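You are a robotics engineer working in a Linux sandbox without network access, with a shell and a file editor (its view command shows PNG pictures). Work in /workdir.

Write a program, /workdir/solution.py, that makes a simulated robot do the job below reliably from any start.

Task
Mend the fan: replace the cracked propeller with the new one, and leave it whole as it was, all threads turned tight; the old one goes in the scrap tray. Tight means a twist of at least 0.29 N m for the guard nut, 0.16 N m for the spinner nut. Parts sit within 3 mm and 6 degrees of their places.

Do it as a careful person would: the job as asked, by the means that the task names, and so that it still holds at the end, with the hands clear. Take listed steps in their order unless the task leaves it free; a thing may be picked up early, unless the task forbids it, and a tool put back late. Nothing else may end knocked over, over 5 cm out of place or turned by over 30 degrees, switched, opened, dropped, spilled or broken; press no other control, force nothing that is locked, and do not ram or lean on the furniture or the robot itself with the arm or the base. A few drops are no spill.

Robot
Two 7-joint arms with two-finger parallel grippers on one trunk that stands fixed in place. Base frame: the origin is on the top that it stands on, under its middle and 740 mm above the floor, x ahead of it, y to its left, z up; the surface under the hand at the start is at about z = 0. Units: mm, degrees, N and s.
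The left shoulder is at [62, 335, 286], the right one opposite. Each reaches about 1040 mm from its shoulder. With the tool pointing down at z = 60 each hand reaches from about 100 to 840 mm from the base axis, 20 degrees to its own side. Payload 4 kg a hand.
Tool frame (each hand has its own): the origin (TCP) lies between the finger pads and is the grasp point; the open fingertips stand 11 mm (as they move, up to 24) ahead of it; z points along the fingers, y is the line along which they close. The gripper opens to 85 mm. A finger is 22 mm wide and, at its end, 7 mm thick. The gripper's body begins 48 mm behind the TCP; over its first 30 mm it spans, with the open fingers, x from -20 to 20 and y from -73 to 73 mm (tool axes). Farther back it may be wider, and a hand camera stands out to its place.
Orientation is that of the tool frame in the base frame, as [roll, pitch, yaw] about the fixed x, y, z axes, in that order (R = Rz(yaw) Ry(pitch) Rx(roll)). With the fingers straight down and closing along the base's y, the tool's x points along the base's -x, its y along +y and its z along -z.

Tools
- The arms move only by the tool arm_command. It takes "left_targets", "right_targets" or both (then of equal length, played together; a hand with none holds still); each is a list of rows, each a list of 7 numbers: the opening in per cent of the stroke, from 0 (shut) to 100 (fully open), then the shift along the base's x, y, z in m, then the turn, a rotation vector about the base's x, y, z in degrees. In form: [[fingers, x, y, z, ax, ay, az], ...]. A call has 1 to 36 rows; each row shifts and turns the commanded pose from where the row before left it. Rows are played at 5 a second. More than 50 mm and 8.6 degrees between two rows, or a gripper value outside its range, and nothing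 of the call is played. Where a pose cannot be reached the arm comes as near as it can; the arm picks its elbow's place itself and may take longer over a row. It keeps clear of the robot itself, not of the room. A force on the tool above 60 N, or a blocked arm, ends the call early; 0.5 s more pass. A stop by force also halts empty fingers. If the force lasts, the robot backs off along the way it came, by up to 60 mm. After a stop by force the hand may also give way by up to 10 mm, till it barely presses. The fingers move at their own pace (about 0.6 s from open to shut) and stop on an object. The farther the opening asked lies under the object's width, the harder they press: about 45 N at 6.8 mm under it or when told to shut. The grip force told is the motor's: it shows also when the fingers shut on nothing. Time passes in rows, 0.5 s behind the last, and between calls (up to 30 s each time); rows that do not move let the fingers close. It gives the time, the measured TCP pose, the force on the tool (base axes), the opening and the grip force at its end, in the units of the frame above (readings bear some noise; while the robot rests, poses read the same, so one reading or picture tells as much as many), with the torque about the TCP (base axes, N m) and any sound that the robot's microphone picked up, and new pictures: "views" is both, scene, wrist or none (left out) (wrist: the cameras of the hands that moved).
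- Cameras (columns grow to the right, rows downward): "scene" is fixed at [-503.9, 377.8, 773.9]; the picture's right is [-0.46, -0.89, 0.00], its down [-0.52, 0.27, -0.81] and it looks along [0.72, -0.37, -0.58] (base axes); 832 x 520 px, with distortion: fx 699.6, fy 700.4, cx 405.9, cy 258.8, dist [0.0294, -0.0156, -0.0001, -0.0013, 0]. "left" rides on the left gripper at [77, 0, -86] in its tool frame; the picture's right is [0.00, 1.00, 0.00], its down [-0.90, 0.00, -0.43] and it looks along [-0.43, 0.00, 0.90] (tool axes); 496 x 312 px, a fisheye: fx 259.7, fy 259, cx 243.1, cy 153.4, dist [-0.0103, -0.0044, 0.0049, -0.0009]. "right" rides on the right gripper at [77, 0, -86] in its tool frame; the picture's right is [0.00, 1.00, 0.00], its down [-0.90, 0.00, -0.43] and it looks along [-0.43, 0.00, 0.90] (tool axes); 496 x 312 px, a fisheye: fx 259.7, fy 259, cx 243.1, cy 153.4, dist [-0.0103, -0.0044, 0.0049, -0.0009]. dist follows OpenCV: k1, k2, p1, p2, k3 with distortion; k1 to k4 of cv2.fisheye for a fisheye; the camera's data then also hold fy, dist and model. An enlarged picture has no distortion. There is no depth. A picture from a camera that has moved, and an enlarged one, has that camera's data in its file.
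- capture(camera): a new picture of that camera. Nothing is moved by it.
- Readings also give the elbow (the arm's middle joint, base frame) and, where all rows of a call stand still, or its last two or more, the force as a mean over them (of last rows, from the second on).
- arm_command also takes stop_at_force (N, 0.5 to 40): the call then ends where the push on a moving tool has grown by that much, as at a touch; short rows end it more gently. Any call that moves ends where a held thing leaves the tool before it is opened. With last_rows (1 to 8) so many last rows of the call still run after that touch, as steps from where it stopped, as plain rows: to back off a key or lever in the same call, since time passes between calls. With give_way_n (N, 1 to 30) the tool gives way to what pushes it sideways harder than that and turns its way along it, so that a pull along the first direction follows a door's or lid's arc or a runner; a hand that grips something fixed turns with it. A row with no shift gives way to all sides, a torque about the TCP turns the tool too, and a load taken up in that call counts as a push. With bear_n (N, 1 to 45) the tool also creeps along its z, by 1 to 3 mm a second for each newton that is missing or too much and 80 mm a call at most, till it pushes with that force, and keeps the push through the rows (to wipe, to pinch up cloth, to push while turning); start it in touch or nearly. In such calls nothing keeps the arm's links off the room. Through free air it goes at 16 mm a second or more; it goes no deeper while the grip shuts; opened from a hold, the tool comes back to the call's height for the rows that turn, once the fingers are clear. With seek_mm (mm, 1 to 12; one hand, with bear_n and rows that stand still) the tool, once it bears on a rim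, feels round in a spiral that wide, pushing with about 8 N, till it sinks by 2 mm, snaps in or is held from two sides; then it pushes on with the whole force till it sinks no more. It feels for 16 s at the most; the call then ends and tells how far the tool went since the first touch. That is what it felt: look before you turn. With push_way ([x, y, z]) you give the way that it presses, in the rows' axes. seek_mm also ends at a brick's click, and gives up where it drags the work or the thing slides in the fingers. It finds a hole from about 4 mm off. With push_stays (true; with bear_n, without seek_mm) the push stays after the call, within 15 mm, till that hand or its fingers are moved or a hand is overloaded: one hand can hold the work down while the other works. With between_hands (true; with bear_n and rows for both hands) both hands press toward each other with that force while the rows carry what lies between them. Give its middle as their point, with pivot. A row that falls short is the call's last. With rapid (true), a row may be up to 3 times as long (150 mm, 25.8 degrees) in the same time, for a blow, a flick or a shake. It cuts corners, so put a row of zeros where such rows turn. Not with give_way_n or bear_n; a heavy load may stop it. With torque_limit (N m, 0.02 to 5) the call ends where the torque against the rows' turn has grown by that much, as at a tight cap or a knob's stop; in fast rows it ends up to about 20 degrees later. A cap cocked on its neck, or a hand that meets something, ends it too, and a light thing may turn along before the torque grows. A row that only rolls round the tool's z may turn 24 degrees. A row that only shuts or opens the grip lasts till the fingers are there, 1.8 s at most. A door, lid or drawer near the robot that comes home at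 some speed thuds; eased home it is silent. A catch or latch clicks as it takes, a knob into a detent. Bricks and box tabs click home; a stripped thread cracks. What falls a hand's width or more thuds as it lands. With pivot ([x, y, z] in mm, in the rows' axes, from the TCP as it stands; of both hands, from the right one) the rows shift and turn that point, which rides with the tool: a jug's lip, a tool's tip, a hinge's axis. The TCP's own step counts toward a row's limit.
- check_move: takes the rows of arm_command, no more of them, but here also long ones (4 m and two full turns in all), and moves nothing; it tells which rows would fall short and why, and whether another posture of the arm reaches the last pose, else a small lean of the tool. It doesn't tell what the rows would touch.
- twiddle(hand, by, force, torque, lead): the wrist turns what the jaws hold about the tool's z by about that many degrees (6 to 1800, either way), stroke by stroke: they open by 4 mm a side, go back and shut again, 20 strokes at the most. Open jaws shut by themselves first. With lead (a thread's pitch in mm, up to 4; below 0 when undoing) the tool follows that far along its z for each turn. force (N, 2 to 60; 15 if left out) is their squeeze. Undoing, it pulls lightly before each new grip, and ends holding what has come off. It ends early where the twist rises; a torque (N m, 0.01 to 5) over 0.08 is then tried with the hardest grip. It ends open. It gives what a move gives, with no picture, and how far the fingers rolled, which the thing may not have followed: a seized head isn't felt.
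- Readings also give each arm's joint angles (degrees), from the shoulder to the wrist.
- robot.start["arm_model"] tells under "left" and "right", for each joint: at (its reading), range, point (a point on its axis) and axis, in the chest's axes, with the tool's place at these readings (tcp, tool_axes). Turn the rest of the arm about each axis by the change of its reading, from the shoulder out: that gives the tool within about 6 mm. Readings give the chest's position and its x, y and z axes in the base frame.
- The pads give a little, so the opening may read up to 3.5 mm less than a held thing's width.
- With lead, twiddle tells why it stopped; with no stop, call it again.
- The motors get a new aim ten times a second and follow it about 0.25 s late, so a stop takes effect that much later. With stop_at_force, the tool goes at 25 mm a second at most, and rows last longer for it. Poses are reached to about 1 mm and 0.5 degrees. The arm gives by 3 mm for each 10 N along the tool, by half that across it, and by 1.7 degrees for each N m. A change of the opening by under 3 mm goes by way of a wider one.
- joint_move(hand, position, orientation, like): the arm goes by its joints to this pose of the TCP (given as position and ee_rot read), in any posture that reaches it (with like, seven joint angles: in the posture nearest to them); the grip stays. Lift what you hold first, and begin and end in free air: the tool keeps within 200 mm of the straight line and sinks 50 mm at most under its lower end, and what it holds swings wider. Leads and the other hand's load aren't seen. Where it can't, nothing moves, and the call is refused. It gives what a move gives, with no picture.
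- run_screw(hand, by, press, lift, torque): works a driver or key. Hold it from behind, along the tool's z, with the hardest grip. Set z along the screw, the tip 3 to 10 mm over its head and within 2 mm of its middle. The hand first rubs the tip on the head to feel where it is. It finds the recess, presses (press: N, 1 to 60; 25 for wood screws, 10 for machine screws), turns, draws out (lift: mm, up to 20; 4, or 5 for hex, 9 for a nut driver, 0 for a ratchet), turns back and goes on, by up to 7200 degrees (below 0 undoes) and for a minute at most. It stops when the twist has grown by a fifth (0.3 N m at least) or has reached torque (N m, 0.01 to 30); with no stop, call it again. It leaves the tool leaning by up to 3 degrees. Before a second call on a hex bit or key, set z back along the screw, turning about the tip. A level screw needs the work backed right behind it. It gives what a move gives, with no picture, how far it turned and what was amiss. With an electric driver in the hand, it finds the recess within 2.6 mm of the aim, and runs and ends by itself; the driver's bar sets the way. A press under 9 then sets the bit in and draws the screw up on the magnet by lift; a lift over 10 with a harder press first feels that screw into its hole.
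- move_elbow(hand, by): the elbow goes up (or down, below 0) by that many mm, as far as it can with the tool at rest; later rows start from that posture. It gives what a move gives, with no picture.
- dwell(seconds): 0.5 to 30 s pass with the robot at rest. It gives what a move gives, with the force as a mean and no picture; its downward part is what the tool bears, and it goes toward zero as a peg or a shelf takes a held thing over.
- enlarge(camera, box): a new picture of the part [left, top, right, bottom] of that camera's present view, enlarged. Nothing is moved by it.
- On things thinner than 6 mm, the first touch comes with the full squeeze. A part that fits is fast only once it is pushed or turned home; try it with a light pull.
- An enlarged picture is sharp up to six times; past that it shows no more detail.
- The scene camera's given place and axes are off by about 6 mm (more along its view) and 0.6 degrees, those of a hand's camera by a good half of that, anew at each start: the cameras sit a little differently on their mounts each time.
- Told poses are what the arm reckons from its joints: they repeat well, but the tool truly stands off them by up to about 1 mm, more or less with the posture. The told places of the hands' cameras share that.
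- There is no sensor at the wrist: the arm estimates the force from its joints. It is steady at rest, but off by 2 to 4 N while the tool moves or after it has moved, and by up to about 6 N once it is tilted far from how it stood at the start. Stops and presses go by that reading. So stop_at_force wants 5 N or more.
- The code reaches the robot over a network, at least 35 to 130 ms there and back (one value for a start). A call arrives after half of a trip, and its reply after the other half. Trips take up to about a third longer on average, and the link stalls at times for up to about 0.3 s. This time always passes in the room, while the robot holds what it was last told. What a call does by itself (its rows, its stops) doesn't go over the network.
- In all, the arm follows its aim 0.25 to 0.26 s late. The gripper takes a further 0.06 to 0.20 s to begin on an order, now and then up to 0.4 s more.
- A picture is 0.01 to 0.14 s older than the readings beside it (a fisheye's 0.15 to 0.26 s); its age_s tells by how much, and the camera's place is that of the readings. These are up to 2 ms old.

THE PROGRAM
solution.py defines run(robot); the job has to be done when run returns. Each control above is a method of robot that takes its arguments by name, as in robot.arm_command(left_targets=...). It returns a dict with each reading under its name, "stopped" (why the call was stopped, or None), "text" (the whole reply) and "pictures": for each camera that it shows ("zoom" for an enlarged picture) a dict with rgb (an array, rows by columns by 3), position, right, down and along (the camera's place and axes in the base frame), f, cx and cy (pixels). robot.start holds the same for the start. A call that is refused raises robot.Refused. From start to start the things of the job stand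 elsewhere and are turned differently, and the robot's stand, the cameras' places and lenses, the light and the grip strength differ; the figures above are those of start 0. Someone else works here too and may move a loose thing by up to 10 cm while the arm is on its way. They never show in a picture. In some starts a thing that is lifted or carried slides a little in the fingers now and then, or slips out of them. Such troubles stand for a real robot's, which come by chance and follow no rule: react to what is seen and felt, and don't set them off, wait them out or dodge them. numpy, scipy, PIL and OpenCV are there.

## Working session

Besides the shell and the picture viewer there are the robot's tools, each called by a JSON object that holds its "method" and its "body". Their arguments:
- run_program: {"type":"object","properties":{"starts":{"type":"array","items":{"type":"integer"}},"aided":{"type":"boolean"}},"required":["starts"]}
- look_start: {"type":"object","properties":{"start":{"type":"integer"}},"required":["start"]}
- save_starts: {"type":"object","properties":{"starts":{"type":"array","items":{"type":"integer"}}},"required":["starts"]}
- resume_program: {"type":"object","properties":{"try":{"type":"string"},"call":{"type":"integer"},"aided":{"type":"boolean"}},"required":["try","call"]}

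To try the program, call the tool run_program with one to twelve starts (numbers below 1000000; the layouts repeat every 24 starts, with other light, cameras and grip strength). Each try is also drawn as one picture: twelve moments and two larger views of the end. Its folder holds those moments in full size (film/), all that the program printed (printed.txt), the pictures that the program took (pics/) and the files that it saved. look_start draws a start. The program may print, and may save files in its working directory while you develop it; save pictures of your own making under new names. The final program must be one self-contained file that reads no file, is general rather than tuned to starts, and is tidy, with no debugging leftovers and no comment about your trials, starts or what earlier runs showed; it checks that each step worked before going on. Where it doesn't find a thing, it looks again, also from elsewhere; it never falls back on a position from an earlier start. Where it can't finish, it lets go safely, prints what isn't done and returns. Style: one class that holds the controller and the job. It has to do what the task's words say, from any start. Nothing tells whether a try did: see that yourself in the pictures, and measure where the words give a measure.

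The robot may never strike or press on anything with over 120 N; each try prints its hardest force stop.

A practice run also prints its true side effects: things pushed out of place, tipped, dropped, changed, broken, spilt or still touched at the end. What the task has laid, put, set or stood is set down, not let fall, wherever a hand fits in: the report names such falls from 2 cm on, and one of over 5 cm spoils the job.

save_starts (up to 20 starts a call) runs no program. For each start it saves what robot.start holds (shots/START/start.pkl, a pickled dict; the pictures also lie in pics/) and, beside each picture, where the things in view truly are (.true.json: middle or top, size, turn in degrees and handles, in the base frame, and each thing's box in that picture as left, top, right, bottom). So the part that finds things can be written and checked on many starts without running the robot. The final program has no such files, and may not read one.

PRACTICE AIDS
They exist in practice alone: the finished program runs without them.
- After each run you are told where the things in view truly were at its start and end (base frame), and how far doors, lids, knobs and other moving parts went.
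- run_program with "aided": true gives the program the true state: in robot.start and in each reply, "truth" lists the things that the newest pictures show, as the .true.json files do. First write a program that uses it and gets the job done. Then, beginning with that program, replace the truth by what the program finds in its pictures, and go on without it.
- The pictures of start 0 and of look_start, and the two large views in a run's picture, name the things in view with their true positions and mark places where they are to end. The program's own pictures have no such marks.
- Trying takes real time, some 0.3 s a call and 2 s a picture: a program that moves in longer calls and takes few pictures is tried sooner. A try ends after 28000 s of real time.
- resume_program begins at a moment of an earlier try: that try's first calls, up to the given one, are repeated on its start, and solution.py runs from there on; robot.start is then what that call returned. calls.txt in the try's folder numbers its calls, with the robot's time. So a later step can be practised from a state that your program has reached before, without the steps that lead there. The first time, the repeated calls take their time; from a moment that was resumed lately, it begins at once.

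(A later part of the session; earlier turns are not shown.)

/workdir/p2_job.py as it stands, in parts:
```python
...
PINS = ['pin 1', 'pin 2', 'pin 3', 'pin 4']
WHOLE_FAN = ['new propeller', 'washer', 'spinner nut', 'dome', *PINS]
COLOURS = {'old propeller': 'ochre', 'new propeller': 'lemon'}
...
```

```bash
cd /workdir && ./sm.sh 027_start13 140 | grep -v "   put [wond]" | awk '!(/set the spinner|no place/ && c++>1)'| sed 's/spinner nut/nut/' | cut -c1-130 | head -120
```

```text
   located nut ('right', ([ 286.55, -113.33,    6.83])) | true ['[-12, -175, 13] -122 t0', '[486, -190, 33] -103 t0', '[286, -112,
== put the nut on call 146
##### dev drop of nut row 5
!!!!! the nut slipped from the fingers
== recover the nut call 160
   located nut None | true ['[193, -192, 92] 102 t78']
!!!!! the nut is not in sight
== take the washer off call 201
== take the old propeller off call 217
== recover the nut call 237
   located nut ('left', ([ 189.78, -193.71,   91.66])) | true ['[193, -192, 92] 102 t78']
    256 r fetch>grip  p [203.1, -189.9, 128.6] r [179.9, 20.1, 17.0] w 0.0 q [24, 19, -13, 129, -3, 51, -18]  
    257 r fetch>grip  p [203.1, -190.0, 128.8] r [179.9, 20.1, 17.0] w 57.7 q [24, 19, -13, 129, -3, 51, -18]  
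!!!!! the fingers did not shut on the nut
== recover the nut call 259
   located nut ('right', ([ 190.11, -164.85,   88.15])) | true ['[191, -164, 88] 80 t81']
    276 l fetch>grip  p [190.3, -164.7, 99.4] r [-179.6, -0.1, -31.1] w 30.4 q [75, 40, -1, 90, 1, 51, -45]  
   put nut [174.78  89.85] bias None astray {'spinner nut'}
== recover the nut call 286
   located nut ('right', ([176.61,  92.17,  18.97])) | true ['[177, 92, 14] 142 t90']
    302 l fetch>grip  p [177.7, 92.1, 23.6] r [-179.9, 0.3, -152.9] w 30.4 q [57, 32, -8, 140, 30, 9, 58]  
   put nut [254.93 149.52] bias None astray {'spinner nut'}
== recover the nut call 311
   located nut ('right', ([254.46, 149.34,  12.18])) | true ['[254, 150, 14] 148 t90']
    328 l fetch>grip  p [253.5, 149.0, 23.7] r [180.0, 0.1, -147.3] w 30.4 q [35, 32, -11, 140, 36, 10, 68]  
   put nut [300.43 450.13] bias None astray {'spinner nut'}
== recover the nut call 338
   located nut ('left', ([299.18, 451.24,  20.73])) | true ['[300, 451, 14] -153 t90']
    350 l fetch>grip  p [299.0, 451.4, 23.7] r [-179.9, 0.2, -88.1] w 30.4 q [-22, 32, 7, 140, -24, 9, 140]  
   put nut [115.15  69.6 ] bias None astray {'spinner nut'}
== recover the nut call 360
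   located nut ('left', ([113.14,  68.91,  16.73])) | true ['[115, 68, 14] -68 t87']
    372 l fetch>grip  p [113.6, 68.2, 23.6] r [179.9, 0.0, -1.7] w 30.1 q [76, 32, -4, 140, 12, 9, -89]  
   put nut [185.19  44.78] bias None astray {'spinner nut'}
== recover the nut call 381
   located nut ('left', ([184.96,  44.44,  10.7 ])) | true ['[187, 43, 14] -72 t87']
    398 l fetch>grip  p [185.7, 44.1, 23.6] r [-180.0, -0.1, -6.6] w 30.1 q [62, 34, -5, 132, 11, 15, -71]  
   put nut [370.72 -99.95] bias None astray {'spinner nut'}
== recover the nut call 408
   located nut ('right', ([ 371.73, -103.49,   10.2 ])) | true ['[371, -102, 14] -117 t87']
    423 r fetch>grip  p [372.9, -103.2, 23.5] r [-179.9, 0.0, -51.5] w 30.4 q [41, 38, 7, 118, -10, 25, -78]  
   put nut [ 489.62 -405.01] bias None astray {'spinner nut'}
== recover the nut call 433
   located nut ('right', ([ 488.97, -405.62,   12.77])) | true ['[489, -404, 14] -119 t87']
    447 r fetch>grip  p [489.6, -406.4, 23.7] r [-180.0, 0.0, -53.0] w 30.4 q [-2, 41, 12, 109, -14, 32, -30]  
!!!!! the nut slipped from the fingers
== recover the nut call 455
   located nut ('right', ([ 360.46, -585.1 ,   13.29])) | true ['[360, -585, 14] -98 t87']
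    468 r fetch>grip  p [360.8, -586.4, 24.3] r [-179.9, -0.1, -89.8] w 17.8 q [-32, 38, 13, 117, -18, 26, -32]  
   put nut [ 349.57 -704.87] bias None astray {'spinner nut'}
== recover the nut call 477
   located nut ('right', ([ 349.51, -703.19,   12.41])) | true ['[350, -704, 14] -45 t87']
    492 r fetch>grip  p [349.8, -704.4, 24.2] r [180.0, -0.4, -36.6] w 17.8 q [-51, 44, 3, 101, -4, 35, 19]  
   put nut [ 414.89 -750.04] bias None astray {'spinner nut'}
== recover the nut call 502
   located nut ('right', ([ 412.41, -750.87,    4.95])) | true ['[414, -751, 14] -177 t87']
    518 r fetch>grip  p [413.8, -750.7, 24.2] r [-179.9, 0.4, -169.4] w 18.5 q [-34, 53, 30, 85, -31, 50, -96]  
   put nut [ 414.92 -680.34] bias None astray {'spinner nut'}
== recover the nut call 527
   located nut ('right', ([ 416.99, -680.47,   12.75])) | true ['[416, -679, 14] -142 t87']
    542 r fetch>grip  p [418.1, -681.9, 24.0] r [-179.9, 0.0, -135.1] w 17.8 q [-26, 49, 30, 96, -33, 44, -64]  
   put nut [ 410.75 -509.6 ] bias None astray {'spinner nut'}
== recover the nut call 552
   located nut ('right', ([ 410.26, -508.89,    7.08])) | true ['[411, -510, 14] -109 t87']
    569 r fetch>grip  p [412.5, -509.3, 24.2] r [-179.8, -0.1, -101.9] w 18.5 q [-32, 38, -7, 116, 10, 26, -84]  
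   put nut [ 335.53 -514.69] bias None astray {'spinner nut'}
== recover the nut call 578
   located nut ('right', ([ 336.36, -515.57,   14.83])) | true ['[336, -515, 14] -57 t87']
    594 r fetch>grip  p [338.1, -515.0, 24.4] r [179.9, -0.1, -49.0] w 18.5 q [-50, 37, -21, 127, 36, 22, -51]  
   put nut [ 305.22 -635.13] bias None astray {'spinner nut'}
== recover the nut call 603
   located nut ('right', ([ 306.19, -634.34,   18.09])) | true ['[305, -634, 14] -44 t87']
    617 r fetch>grip  p [306.7, -631.4, 25.1] r [-180.0, 40.2, 54.8] w 28.3 q [-42, 54, -31, 117, 75, 67, 8]  
    620 r fetch>put_down>put_down>fly  p [344.4, -558.5, 158.6] r [-180.0, -18.6, -21.2] w 0.0 q [-84, 16, -47, 130, 16, 22, 6] ST
!!!!! the nut slipped from the fingers
== recover the nut call 621
   located nut ('right', ([ 292.5 , -615.34,   11.54])) | true ['[294, -615, 9] 113 t180']
    636 r fetch>grip  p [300.1, -608.7, 25.0] r [180.0, 40.1, 38.9] w 28.3 q [-43, 56, -33, 110, 64, 72, 5]  
   put nut [ 535.84 -469.53] bias None astray {'spinner nut'}
== recover the nut call 645
   located nut ('right', ([ 536.23, -467.13,   12.48])) | true ['[536, -467, 14] -1 t90']
    659 r fetch>grip  p [536.6, -458.0, 25.3] r [-180.0, 40.4, 90.1] w 28.3 q [-15, 62, -40, 98, 79, 78, 24]  
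   put nut [ 534.98 -344.89] bias None astray {'spinner nut'}
== recover the nut call 668
   located nut ('right', ([ 529.03, -350.86,    7.53])) | true ['[531, -350, 9] -49 t180']
    683 r fetch>grip  p [522.7, -360.9, 25.2] r [-179.9, 40.0, -122.5] w 28.3 q [-55, 58, -39, 114, -28, 17, -63]  
   put nut [ 469.52 -474.44] bias None astray {'spinner nut'}
== recover the nut call 692
   located nut ('right', ([ 468.7 , -471.97,   15.09])) | true ['[470, -472, 14] 11 t90']
    707 r fetch>grip  p [467.8, -464.4, 25.0] r [180.0, 40.6, 101.3] w 28.3 q [1, 49, -12, 120, 82, 50, 15]  
   put nut [ 470.66 -350.83] bias None astray {'spinner nut'}
== recover the nut call 716
   located nut ('right', ([ 468.07, -357.15,   13.88])) | true ['[468, -357, 9] -36 t180']
    734 r fetch>grip  p [464.9, -363.9, 25.0] r [-179.9, 40.1, -108.6] w 28.3 q [-38, 49, -7, 114, -54, 42, -26]  
    738 r fetch>put_down>put_down>fly  p [432.6, -446.1, 229.4] r [179.9, -15.5, -51.7] w 0.0 q [-1, 9, 9, 115, 12, 46, -50] STOP 
!!!!! the nut slipped from the fingers
== recover the nut call 739
   located nut ('right', ([ 477.35, -315.88,   12.02])) | true ['[479, -314, 9] 56 t180']
    756 r fetch>grip  p [474.2, -325.2, 25.0] r [179.9, 40.1, -103.1] w 28.3 q [-34, 50, -9, 113, -52, 42, -29]  
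   put nut [ 420.83 -450.95] bias None astray {'spinner nut'}
== recover the nut call 765
   located nut ('right', ([ 418.33, -453.82,   12.  ])) | true ['[419, -452, 14] 162 t90']
    782 r fetch>grip  p [416.6, -461.5, 25.0] r [-180.0, 40.0, -107.6] w 28.3 q [-31, 52, 25, 109, -59, 67, -10]  
   put nut [ 411.38 -564.14] bias None astray {'spinner nut'}
== recover the nut call 791
   located nut ('right', ([ 412.46, -557.88,   10.25])) | true ['[413, -557, 9] -127 t180']
    806 r fetch>grip  p [406.1, -567.1, 25.2] r [-179.9, 40.0, -122.8] w 30.1 q [-47, 53, 20, 103, -56, 66, -18]  
   put nut [ 365.24 -644.86] bias None astray {'spinner nut'}
== recover the nut call 815
   located nut ('right', ([ 361.99, -639.65,    7.55])) | true ['[364, -641, 14] 157 t87']
    830 r fetch>grip  p [362.7, -640.4, 23.7] r [180.0, -0.1, -80.7] w 30.1 q [-31, 42, 22, 110, -28, 34, -10]  
   put nut [ 300.37 -755.13] bias None astray {'spinner nut'}
== recover the nut call 839
   located nut ('right', ([ 300.26, -755.47,   12.53])) | true ['[303, -754, 14] -78 t87']
    853 r fetch>grip  p [301.1, -757.5, 23.5] r [179.9, 0.0, 43.5] w 30.4 q [-75, 48, -22, 96, 26, 41, 83]  
   put nut [ 289.81 -694.89] bias None astray {'spinner nut'}
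== recover the nut call 862
   located nut ('right', ([ 289.22, -696.62,   14.53])) | true ['[291, -698, 14] -165 t87']
    876 r fetch>grip  p [289.3, -697.9, 23.8] r [179.9, -0.3, -43.5] w 30.4 q [-59, 41, -2, 109, 2, 30, 12]  
   put nut [ 355.58 -769.94] bias None astray {'spinner nut'}
```

```bash
cd /workdir && ls && cat build.sh && wc -l p1_vision.py p2_job.py p3_dev.py && sed -n 1,520p p2_job.py
```

```text
__pycache__
build.sh
ctx.sh
dev2.py
devlib.py
e1.py
e2.py
e3.py
e4.py
ed.py
lg.sh
m.png
mk.sh
mk2.sh
mont.py
p1_vision.py
p2_job.py
p2_v1.py
p2_v2.py
p2_v3a.py
p2_v3b.py
p3_dev.py
pics
pics.py
pv.py
runs
shots
slides.py
sm.sh
solution.py
start0
t1.py
t10.py
t11.py
t12.py
t13.py
t2.py
t3.py
t4.py
t5.py
t6.py
t7.py
t8.py
t9.py
v
x1.py
#!/bin/bash
# build.sh final | dev [state.pkl [count]]   env: DROP="{'pin':.5,'most':3}" SEED=1
cd /workdir
if [ "$1" = final ]; then cat p1_vision.py p2_job.py > solution.py
else (cat p1_vision.py p2_job.py p3_dev.py; echo "RESUME, COUNT, DROP, SEED = '$2', ${3:-999}, ${DROP:-dict()}, ${SEED:-0}") > solution.py; fi
python3 -m py_compile solution.py && wc -l solution.py
  369 p1_vision.py
 1025 p2_job.py
  116 p3_dev.py
 1510 total


HANDS = ('left', 'right')
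OTHER = {'left': 'right', 'right': 'left'}
SIDE = {'left': 1, 'right': -1}
BASE = {hand: np.array([60.0, 330.0 * SIDE[hand]]) for hand in HANDS}
SHOULDER_Z, UPPER_ARM, FOREARM, WRIST, FINGERTIP = 286.0, 421.0, 314.0, 309.5, 23.3
UP = np.array([0.0, 0.0, 1.0])
BITE = np.array([0.0, 0.0, 20.0])  # the point between the fingertips, in the tool frame
CAMERA = np.array([77.0, 0.0, -86.0])
TALL = 275.0  # nothing that stands on the table is higher
# Balls round the fingers, hand, camera and wrist: x, y, z in the tool frame, and radius.
HAND_BALLS = np.array([(x, side * y, z, radius) for side in (1, -1) for x, y, z, radius in (
    (0, 20, 9, 12), (0, 24, -15, 13), (0, 45, -50, 22), (0, 48, -88, 24), (80, 25, -95, 28), (-22, 15, -105, 28),
    (0, 0, -125, 50), (0, 0, -210, 56), (0, 0, -300, 56))], float)
# Obstacles are upright drums: x, y, radius, bottom and top. These are the robot's own mast and posts.
POSTS = [(0, 0, 25, 0, 2000), (0, 0, 70, 0, 100), *((*xy, 60, 0, 480) for xy in BASE.values())]
TABLE = grid((0, 0), 1000, 5.0)

# width: between the pads; gap: the opening on the way; bite: where the fingertips hold it, over its
# foot; seat: the foot's height in the fan; entry: how far over the seat it begins to go on; play: how
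# far over the seat it may seem to end; mark: height of the bore or edge that is looked for; top: its
# whole height; radius: the room that it needs.
Part = namedtuple('Part', 'width gap bite seat entry play mark top radius')
PARTS = {'dome': Part(41.2, 62, 54.7, 103.7, 20, 2.5, 63.8, 64, 112),
         'nut': Part(29.2, 46, 7.5, 125, 11, 8.5, 12, 19, 16),
         'washer': Part(21.8, 36, 4.3, 120, 16, 7, 5, 5, 12),
         'propeller': Part(30.5, 48, 21.5, 94, 42, 8, 26, 26, 80),
         'guard nut': Part(48, 64, 4.5, 73, 0, 0, 12, 12, 24),
         'pin': Part(15.4, 28, 20, 97, 14, 0, 26, 28, 12)}
PINS = ['pin 1', 'pin 2', 'pin 3', 'pin 4']
WHOLE_FAN = ['new propeller', 'washer', 'spinner nut', 'dome', *PINS]
COLOURS = {'old propeller': 'ochre', 'new propeller': 'lemon'}
SHANK_WIDTH = 5.6
LYING_PIN = np.array([2.0, 0.0, 23.8])  # the table under its tip, in the frame of the tool that takes its shank
MEETING = np.array([380.0, 0.0, 350.0])  # where one hand passes it to the other
TRAY_FLOOR = 4.0
THREADS = {'guard nut': (1.5, 0.37), 'spinner nut': (1.0, 0.23)}  # pitch and the torque to reach
CRAMPED = -50  # the least merit of a stance that may be tried
TRIES, MOST_STEPS = 8, 120


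def kind(name):
    return name if name in PARTS else next(word for word in name.split() if word in PARTS)


def part(name):
    return PARTS[kind(name)]


def yaw_of(rotation):
    return heading(rotation.apply((0, 1, 0))) + 90


def reaches(hand, position, rotation):
    """Whether an arm with its elbow up can hold the tool there, with the wrist bent down but not too far."""
    wrist = position - rotation.apply((0, 0, WRIST)) - at(BASE[hand], SHOULDER_Z)
    span = norm(wrist)
    if not 249 < span < 724:
        return False
    slope = np.arcsin(wrist[2] / span) - np.arccos((FOREARM ** 2 + span ** 2 - UPPER_ARM ** 2) / (2 * FOREARM * span))
    fingers = rotation.apply(UP)
    along, under = (at(np.cos(angle) * unit(heading(wrist)), np.sin(angle)) @ fingers
                    for angle in (slope, slope - np.pi / 2))
    return along > unit(114)[0] and under > 0


class FanMender:
    """Takes the fan apart, swaps the propeller and builds the fan up again.

    Each step is chosen from what is known of the parts. One that does not come off raises
    RuntimeError, after which the next step is chosen afresh.
    """

    def __init__(self, robot):
        self.robot = robot
        self.readings = dict(robot.start)
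        pictures = robot.start['pictures']
        self.gains = {camera: white_balance(pic['rgb']) for camera, pic in pictures.items()}
        self.first = {hand: (pictures[hand], *self.pose(hand)) for hand in HANDS}
        self.fault = {camera: np.zeros(6) for camera in pictures}
        self.aim = {hand: self.pose(hand) for hand in HANDS}
        self.gap = dict.fromkeys(HANDS, 85.0)
        self.load = dict.fromkeys(HANDS)
        self.resting = dict.fromkeys(HANDS, False)
        self.heard = ''
        self.views = []
        self.fan = self.main = self.bare = self.room = None
        self.axis, self.lugs = {}, {}  # the fan's axis and its pins' bearing, as each arm reckons them
        self.seats = {}  # where a hand felt a part as it took it out of the fan
        self.bias = {}  # how far off a hand's camera saw a part that the hand had just set down
        self.built = ['old propeller', *WHOLE_FAN[1:]]  # what is on the fan, from the bottom up
        self.where = {}  # last known places of the other things
        self.turn = {}  # and their bearings
        self.astray = set()  # parts that are not known to stand upright in the open
        self.buried = set()  # those of them that may lie in the guard, under the propeller
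        self.last_found = {}  # where a search for a part ended
        self.tight = set()
        self.scrapped = self.inspected = False
        self.doing, self.setbacks = '', Counter()  # the step in hand, and how often each one has failed

    # Readings and pictures

    def call(self, control, **arguments):
        reply = getattr(self.robot, control)(**arguments)
        self.readings.update({key: value for key, value in reply.items() if key.startswith(HANDS)})
        self.heard += ' '.join(line for line in reply['text'].splitlines() if line.startswith('heard'))
        return reply

    def pose(self, hand):
        return (np.array(self.readings[hand + '_position'], float),
                Rot.from_euler('xyz', self.readings[hand + '_ee_rot'], degrees=True))

    def width(self, hand):
        return self.readings[hand + '_gripper_width']

    def look(self, camera, point=None, half=None):
        """A picture; with a point, a hand camera's enlarged one of so many mm round that point."""
        if point is None:
            pic = self.call('capture', camera=camera)['pictures'][camera]
        else:
            lens, position, rotation = self.first[camera]
            now, turned = self.pose(camera)
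            seen_first = position + (rotation * turned.inv()).apply(point - now)
            size = np.array(lens['rgb'].shape[1::-1])
            span = np.clip(lens['f'] * half / norm(seen_first - lens['position']), 42, size[1] / 2 - 1)
            middle = np.clip(project(corrected(lens, self.fault[camera]), seen_first), span, size - span)
            box = [int(edge) for edge in (*(middle - span), *(middle + span))]
            pic = self.call('enlarge', camera=camera, box=box)['pictures']['zoom']
        return corrected({**pic, 'gains': self.gains[camera]}, self.fault[camera])

    # Motion

    def follow(self, hand, poses, **options):
        """Plays the tool through the poses; False if a touch ended the move."""
        rows, (position, rotation) = [], self.aim[hand]
        for ahead, turned in poses:
            rows.append([self.gap[hand] / 0.85, *((ahead - position) / 1000).tolist(),
                         *(turned * rotation.inv()).as_rotvec(degrees=True).tolist()])
            position, rotation = ahead, turned
        self.resting[hand] = False
        for first in range(0, len(rows), 36):
            reply = self.call('arm_command', **{hand + '_targets': rows[first:first + 36]}, **options)
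            self.aim[hand] = poses[:first + 36][-1]
            short = 'out of reach' in reply['text']
            missed = short and norm(self.pose(hand)[0] - self.aim[hand][0]) > 8
            if short or reply['stopped'] or 'bear_n' in options:
                self.aim[hand] = self.pose(hand)
            self.check_load(hand)
            if missed and 'would meet' in reply['text'] and not options:
                self.sidestep(hand)
            if missed or (reply['stopped'] and not options):
                raise RuntimeError(f'the {hand} arm did not get through')
            if reply['stopped']:
                return False
        return True

    def move(self, hand, position, rotation=None, step=40, **options):
        """Goes straight to a pose."""
        start, facing = self.aim[hand]
        turn = np.zeros(3) if rotation is None else (facing.inv() * rotation).as_rotvec(degrees=True)
        count = int(max(norm(position - start) / step, norm(turn) / 8)) + 1
        shares = [*np.arange(1, count + 1) / count, 1]
        return self.follow(hand, [(start + share * (position - start),
                                   facing * Rot.from_rotvec(share * turn, degrees=True))
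                                  for share in shares], **options)

    def sidestep(self, hand):
        """Edges away from the robot's mast or other arm, which has held the hand up."""
        position = self.aim[hand][0]
        post = min(np.zeros(2), BASE[OTHER[hand]], key=lambda xy: norm(xy - position[:2]))
        self.move(hand, position + at(20 * unit(heading(position[:2] - post)), 0), stop_at_force=8)

    def settle(self, hand, position, rotation):
        """Goes to a pose and steers out most of what the measured pose then lacks of it."""
        if norm(position - self.aim[hand][0]) > 2:
            self.move(hand, position, rotation, step=20)
        for slack in (0.7, 1.0):
            now, facing = self.pose(hand)
            shift, turn = position - now, (rotation * facing.inv()).as_rotvec(degrees=True)
            if norm(shift) > slack or norm(turn) > slack:
                self.move(hand, self.aim[hand][0] + 0.7 * shift,
                          Rot.from_rotvec(0.7 * turn, degrees=True) * self.aim[hand][1])

    def grip(self, hand, gap):
        self.gap[hand] = gap
        self.follow(hand, [self.aim[hand]] * 2)

    def route(self, hand, position, rotation, step=46):
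        """Poses that lead round the robot's posts to a pose, turning the wrist the way it has room for."""
        start, facing = self.aim[hand]
        ends = [(heading(p[:2] - BASE[hand]), norm(p[:2] - BASE[hand]), p[2]) for p in (start, position)]
        change = np.subtract(ends[1], ends[0])
        twist = -SIDE[hand] * self.readings[hand + '_joint angles'][6]
        spin = change[0] + wrap(yaw_of(rotation) - ends[1][0]) - twist
        spin += wrap(yaw_of(rotation) - yaw_of(facing) - spin)
        rest = ((Rot.from_euler('z', spin, degrees=True) * facing).inv() * rotation).as_rotvec(degrees=True)

        def place(share):
            bearing, radius, z = ends[0] + share * change
            chord = unit(min(abs(change[0]), 120) / 2)[0] / unit(min(abs(change[0]), 120) * (share - 0.5))[0]
            xy = BASE[hand] + max(chord * radius, min(radius, 280)) * unit(bearing)
            for post, berth in ((np.array([-60, 0]), 270), (BASE[OTHER[hand]], 210)):
                berth = min((1 - share) * norm(start[:2] - post) + share * norm(position[:2] - post), berth)
                xy = post + (xy - post) * max(berth / norm(xy - post), 1)
            return at(xy, z)

        shares = np.linspace(0, 1, 61)
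        path = np.array([place(share) for share in shares])
        effort = np.maximum(np.linalg.norm(np.diff(path, axis=0), axis=1) / step, (abs(spin) + norm(rest) + 1) / 480)
        effort = np.append(0, np.cumsum(effort))
        stops = np.interp(np.linspace(0, effort[-1], int(effort[-1]) + 2), effort, shares)
        return [(np.array([np.interp(share, shares, axis) for axis in path.T]),
                 Rot.from_euler('z', share * spin, degrees=True) * facing * Rot.from_rotvec(share * rest, degrees=True))
                for share in [*stops[1:], 1]]

    def swing(self, hand, position, rotation):
        self.follow(hand, self.route(hand, position, rotation))

    def cruise(self, hand):
        """The height at which a hand and its load pass over everything."""
        load = self.load[hand]
        return TALL + 15 + max(FINGERTIP + 10, load.foot[2] + load.sag if load else 0)

    def rise(self, hand):
        position = self.aim[hand][0]
        if position[2] < self.cruise(hand) - 3:
            self.move(hand, at(position, self.cruise(hand)))

    def fly(self, hand, position, rotation):
        """Takes the tool over the things on the way to a pose in free air, no higher than it has to."""
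        self.rest(OTHER[hand])
        poses = [self.aim[hand], *self.route(hand, at(position, self.aim[hand][0][2]), rotation, 30)]
        floor = maximum_filter([self.floor(hand, *pose) for pose in poses], 3, mode='nearest')
        floor[0], floor[-1] = max(floor[0], poses[0][0][2]), max(floor[-1], position[2])
        rows = np.arange(len(poses))
        heights = (floor - 35 * abs(rows - rows[:, None])).max(1)
        if heights[0] > poses[0][0][2] + 1:
            self.move(hand, at(poses[0][0], heights[0]))
        self.follow(hand, [(at(place, z), turned) for (place, turned), z in zip(poses[1:], heights[1:])])
        if heights[-1] > position[2] + 1:
            self.move(hand, position)

    def rest(self, hand):
        """Brings an arm up and to its own side, out of the other one's way."""
        if self.resting[hand]:
            return
        crowded = self.fan is not None and norm(self.fan - BASE[hand]) < 320
        bearing = 30 * SIDE[hand] * crowded
        position, rotation = at(BASE[hand] + 280 * unit(bearing), 430), down(bearing)
        self.rise(hand)
        self.swing(hand, position, rotation)
        if abs(self.readings[hand + '_joint angles'][2]) > 35 and not self.load[hand]:
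            with suppress(self.robot.Refused):  # then the elbow stays where it has drifted to
                self.call('joint_move', hand=hand, position=position.tolist(),
                          orientation=rotation.as_euler('xyz', degrees=True).tolist(),
                          like=[-bearing, -4.5, 0, 88.4, 0, 96, 0])
            self.aim[hand] = self.pose(hand)
        self.resting[hand] = True

    def advance(self, hand, way, distance, force=6):
        """Moves the tool gently along a way or till it touches; returns how far short it ended.

        The force reading is rough, so an early touch counts only when a second try gets no farther.
        """
        goal, short = self.pose(hand)[0] + distance * way, distance
        for _ in range(4):
            free = self.move(hand, self.aim[hand][0] + short * way, step=5, stop_at_force=force)
            before, short = short, (goal - self.pose(hand)[0]) @ way
            if free or short < 4.5 or short > before - 0.7:
                break
        return short

    def lower(self, hand, z, force=6):
        return self.advance(hand, -UP, self.pose(hand)[0][2] - z, force)

    # Room for the hands

    def distance_from(self, taken):
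        return cv2.distanceTransform((~taken).astype(np.uint8), cv2.DIST_L2, 5) * 5

    def near(self, xy, radius):
        return np.linalg.norm(TABLE - xy, axis=2) < radius

    def map_table(self):
        """Notes how far each cell lies from whatever is neither bare table nor a known thing."""
        known = self.near(self.fan, 165) | self.near((0, 0), 140)
        for xy in (*BASE.values(), *self.where.values()):
            known |= self.near(xy, 150)
        self.room = self.distance_from(opened(~(self.bare | known), 3))

    def room_at(self, points):
        columns, rows = np.round((points[:, :2] - TABLE[0, 0]) / 5).astype(int).clip(0, len(TABLE) - 1).T
        return self.room[rows, columns]

    def drums(self):
        """The fan as it is built now and the things that stand about, as obstacles."""
        top = [(84, 0, 144), (24, 0, 169)] if 'dome' in self.built else [(16, 0, 146)]
        drums = [(*self.fan, *drum) for drum in ((78, 0, 90), (111, 88, 126), *top)]
        held = [load.name for load in self.load.values() if load]
        for name, xy in self.where.items():
            if name == 'tray':
                drums += [(*xy + 94 * unit(side) + along * unit(side + 90), 4, 0, 31)
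                          for side in self.turn[name] + np.arange(0, 360, 90) for along in np.linspace(-94, 94, 20)]
            elif name not in held:
                drums.append((*xy, part(name).radius, 0, part(name).top + 4))
        return np.array(drums)

    def floor(self, hand, position, rotation):
        """The lowest height at which the tool and its load may pass that place."""
        load = self.load[hand]
        offsets, radii = rotation.apply(HAND_BALLS[:, :3]), HAND_BALLS[:, 3]
        undersides, margin = offsets[:, 2] - radii, 45
        if load:
            offsets, radii = np.vstack([offsets, rotation.apply(load.foot)]), np.append(radii, part(load.name).radius)
            undersides, margin = np.append(undersides, offsets[-1, 2] - load.sag), 15
        points, drums = position + offsets, self.drums()
        over = np.linalg.norm(points[:, None, :2] - drums[:, :2], axis=2) < drums[:, 2] + radii[:, None] + margin
        tops = np.maximum((over * drums[:, 4]).max(1), TALL * (self.room_at(points) < radii + 10))
        wrist = rotation.apply((0, 0, -WRIST))
        folded = SHOULDER_Z - wrist[2] + np.sqrt(max(260 ** 2 - norm((position + wrist)[:2] - BASE[hand]) ** 2, 0))
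        return max((np.maximum(tops, 15) + margin - undersides).max(), folded * (folded > SHOULDER_Z - wrist[2]),
                   300 * (wrist[2] < 0.9 * WRIST))  # lower down, a leaning tool may flip the wrist over

    def clearance(self, position, rotation):
        """The least gap between the hand and anything but what lies between its fingertips."""
        balls, bite = position + rotation.apply(HAND_BALLS[:, :3]), position + rotation.apply(BITE)
        drums = np.array(POSTS + [drum for drum in self.drums()
                                  if norm(bite[:2] - drum[:2]) > drum[2] or not drum[3] - 12 < bite[2] < drum[4] + 5])
        beside = np.linalg.norm(balls[:, None, :2] - drums[:, :2], axis=2) - drums[:, 2]
        beyond = np.maximum(balls[:, 2:] - drums[:, 4], drums[:, 3] - balls[:, 2:])
        gaps = np.where((beside > 0) & (beyond > 0), np.hypot(beside, beyond), np.maximum(beside, beyond)).min(1)
        gaps = np.minimum(gaps, np.maximum(self.room_at(balls), balls[:, 2] - TALL))
        gaps = np.minimum(gaps, np.where(HAND_BALLS[:, 2] < -40, balls[:, 2], np.inf))
        return (gaps - HAND_BALLS[:, 3]).min()

    def stance(self, hand, point, offset=BITE, tilt=0, yaws=None):
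        """Merit and rotation of the best way to bring a point of the tool to a point of the room."""
        bearing = heading(point[:2] - BASE[hand])
        best = (-np.inf, None)
        for yaw in bearing + np.arange(-120, 121, 15) if yaws is None else yaws:
            rotation = down(yaw, tilt)
            position = point - rotation.apply(offset)
            drawn_back = position - rotation.apply(110 * UP) + 40 * UP
            twist = abs(wrap(yaw - bearing))
            if twist < 150 and abs(bearing) < 135 and all(reaches(hand, p, rotation) for p in (position, drawn_back)):
                gap = self.clearance(position, rotation)
                best = max(best, (min(gap, 30, 3 * gap) - twist / 12, rotation), key=lambda option: option[0])
        return best

    def free_spot(self, hand, name, near, tilt=0, rough=False):
        """Merit and place of the best patch of bare table for a part: handy, not far and with a margin.

        A part that is held roughly may tip or roll, and gets a wider margin.
        """
        taken = ~self.bare | self.near(self.fan, 125)
        for other, xy in self.where.items():
            if other != name:
                taken |= self.near(xy, 150 if other == 'tray' else part(other).radius)
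        room = np.minimum(self.distance_from(taken) - part(name).radius, self.room - 45)
        handy = (room > 5) & (TABLE[..., 0] > 110)
        for user in {hand, self.main if name in PINS and not rough else hand}:
            handy &= self.near(BASE[user], 640) & ~self.near(BASE[user], 265) & ~self.near(BASE[OTHER[user]], 190)
        merit = np.where(handy, np.minimum(room, 45 + 45 * rough) - np.linalg.norm(TABLE - near, axis=2) / 7, -np.inf)
        for _ in range(25):
            best = np.unravel_index(merit.argmax(), merit.shape)
            if merit[best] > -np.inf and self.stance(hand, at(TABLE[best], part(name).bite), tilt=tilt)[0] > 0:
                return merit[best], TABLE[best]
            merit[self.near(TABLE[best], 30)] = -np.inf
        return -np.inf, None

    # Looking round

    def survey(self):
        """Finds the fan and the bare table."""
        for hand in HANDS:
            self.rest(hand)
        self.views = [self.look('scene')]
        self.bare = np.zeros(TABLE.shape[:2], bool)
        tries = self.setbacks[self.doing]
        for hand in HANDS:
            for tilt in (16, -12):
                self.move(hand, self.aim[hand][0], down(-SIDE[hand] * 20 * tries, tilt))
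                self.views.append(self.look(hand))
                self.bare |= bare_table(self.views[-1], TABLE)
        sightings = [sighting for view in self.views for sighting in find_fan(view)]
        if not sightings:
            raise RuntimeError('the fan is not in sight')
        votes = [[axis for pins, axis in sightings if norm(axis - first) < 35 for _ in range(1 + pins)]
                 for _, first in sightings]
        self.fan = np.median(max(votes, key=len), axis=0)
        self.main = max(HANDS, key=lambda hand: norm(self.fan - BASE[hand]))
        self.map_table()

    def gauge(self, hand):
        """Looks at the fan from three sides, which places it and trues the hand's camera."""
        bearing = heading(self.fan - BASE[hand]) + 7 * self.setbacks[self.doing]
        self.gap[hand] = 85
        self.fly(hand, at(self.fan, 330), down(bearing))
        pics = [self.look(hand)]
        axis = find_knob(pics[0], self.fan, 60)
        if axis is None:
            raise RuntimeError('the knob of the guard is not in sight')
        self.views.append(pics[0])
        self.bare |= bare_table(pics[0], TABLE)
        self.move(hand, at(axis, 225))
        for side in (-1, 1):
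            rotation = self.stance(hand, at(axis, 205), yaws=bearing + side * np.array([50, 65, 80]))[1]
            self.swing(hand, at(axis, 225), rotation)
            pics.append(self.look(hand))
        fit = calibrate(pics, axis)
        if fit is None:
            raise RuntimeError('the views of the fan do not agree')
        self.fault[hand], self.axis[hand], self.lugs[hand] = fit
        self.fan = self.axis[hand]

    def find_loose_things(self):
        for name in ('tray', 'new propeller'):
            found = [xy for view in self.views for xy in self.sightings(view, name, np.array((200, 0)), 750)]
            self.where[name] = (min(found, key=lambda xy: sum(norm(xy - other) for other in found))
                                if found else self.search(name, self.fan))
        self.map_table()

    def lookouts(self, first):
        """A place, and then the rest of the table: (hand, place, two poses from which it can look at that)."""
        places = [self.fan + 170 * unit(bearing) for bearing in range(-150, 151, 60)]
        places += [BASE[hand] + radius * unit(bearing * SIDE[hand]) for hand in HANDS
                   for radius, bearing in ((220, 0), (430, 0), (440, -40), (240, 65), (420, 35), (200, -100))]
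        offsets = [np.zeros(2), *(radius * unit(bearing) for radius in (55, 110) for bearing in range(0, 360, 60))]
        for xy in [first, *sorted(places, key=lambda xy: norm(xy - first))]:
            posts = []
            for hand, offset in product(HANDS, offsets):
                outwards = xy + offset - BASE[hand]
                merit, rotation = self.stance(hand, at(xy + offset, 200), yaws=heading(outwards) + np.arange(-90, 91, 45))
                if merit > -8 and norm(outwards) > 180:
                    posts.append((min(merit, 10) - norm(offset) / 8 - abs(norm(outwards) - 400) / 20, hand,
                                  (at(xy + offset, 330), down(yaw_of(rotation), 6))))
            for (_, hand, pose), (_, same, second) in combinations(sorted(posts, key=lambda post: -post[0]), 2):
                if hand == same and norm(pose[0] - second[0] + pose[1].apply(CAMERA) - second[1].apply(CAMERA)) > 130:
                    yield hand, xy, (pose, second)
                    break

    def look_out(self, hand, pose):
        """Takes an empty hand to a pose high over the table; False if it does not get there."""
        self.gap[hand] = 85
        try:
            self.rise(hand)
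            self.fly(hand, *pose)
        except RuntimeError:
            return False
        return True

    def sightings(self, pic, name, near, reach, level=0):
        """Places at which a picture shows a thing upright on a level, the nearest first."""
        z = level + (0 if name == 'tray' else part(name).mark)
        if name == 'tray':
            trays = {turn: xy for quality, xy, turn in find_tray(pic, near, reach) if quality > 0.88}
            found, self.turn[name] = trays.values(), next(iter(trays), self.turn.get(name))
        elif name in COLOURS and reach > 50:
            found = [xy for quality, xy, _ in find_propellers(pic, near, reach, COLOURS[name], level) if quality > 0.6]
        elif name in (*COLOURS, 'washer'):
            found = find_bores(pic, near, reach, z, 'pale' if name == 'washer' else 'warm')
        elif name == 'dome':
            found = find_round(pic, near, reach, KNOB_RADIUS, z, 'orange')
        elif name == 'spinner nut':
            found = find_round(pic, near, reach, NUT_RADIUS, z, 'red')
        else:
            others = [xy for other, xy in self.where.items() if other != name and other in PINS]
            found = [xy for xy in find_round(pic, near, reach, PIN_RADIUS, z, 'orange')
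                     if nearest(others, xy, 10) is None]
        return sorted((xy for xy in found if norm(xy - near) <= reach), key=lambda xy: norm(xy - near))

    def search(self, name, first):
        """Place of the tray or of a propeller that lies flat."""
        for hand, xy, poses in self.lookouts(first):
            if self.look_out(hand, poses[0]):
                for found in self.sightings(self.look(hand, at(xy, 0), 300), name, xy, 350):
                    return found
        raise RuntimeError(f'the {name} is not in sight')

    def find_closely(self, hand, name, xy, level=0, reach=25):
        """Axis of the upright part that stands under the hand, or None."""
        pic = self.look(hand, at(xy, level + part(name).mark), 45)
        return next(iter(self.sightings(pic, name, xy, reach, level)), None)

    # Holding things

    def check_load(self, hand):
        load = self.load[hand]
        if load and self.width(hand) < 2:
            self.release(hand)
            self.astray.add(load.name)
            self.grip(hand, load.gap)
            raise RuntimeError(f'the {load.name} slipped from the fingers')

    def lose(self, name, xy):
        """Notes that a part is not on the fan as it should be."""
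        self.built.remove(name)
        self.where[name] = xy
        self.astray.add(name)

    def close_on(self, hand, name, foot, width, tilt=0):
        """Shuts the fingers on a part whose foot is at that point, and notes how it is held.

        With no width to expect, the part is taken anyhow and may hang lower than its foot.
        """
        gap = self.gap[hand]
        self.grip(hand, 0)
        if not (width - 3 < self.width(hand) < width + 5 if width else self.width(hand) > 4):
            self.grip(hand, gap)
            raise RuntimeError(f'the fingers did not shut on the {name}')
        position, rotation = self.pose(hand)
        self.load[hand] = SimpleNamespace(
            name=name, gap=gap, tilt=tilt, roll=0, sag=0 if width else 10 + part(name).radius / 2,
            turn=self.turn.get(name, 0) - yaw_of(rotation), foot=rotation.inv().apply(foot - position) * (1, 0, 1))

    def foot(self, hand):
        position, rotation = self.pose(hand)
        return position + rotation.apply(self.load[hand].foot)
```

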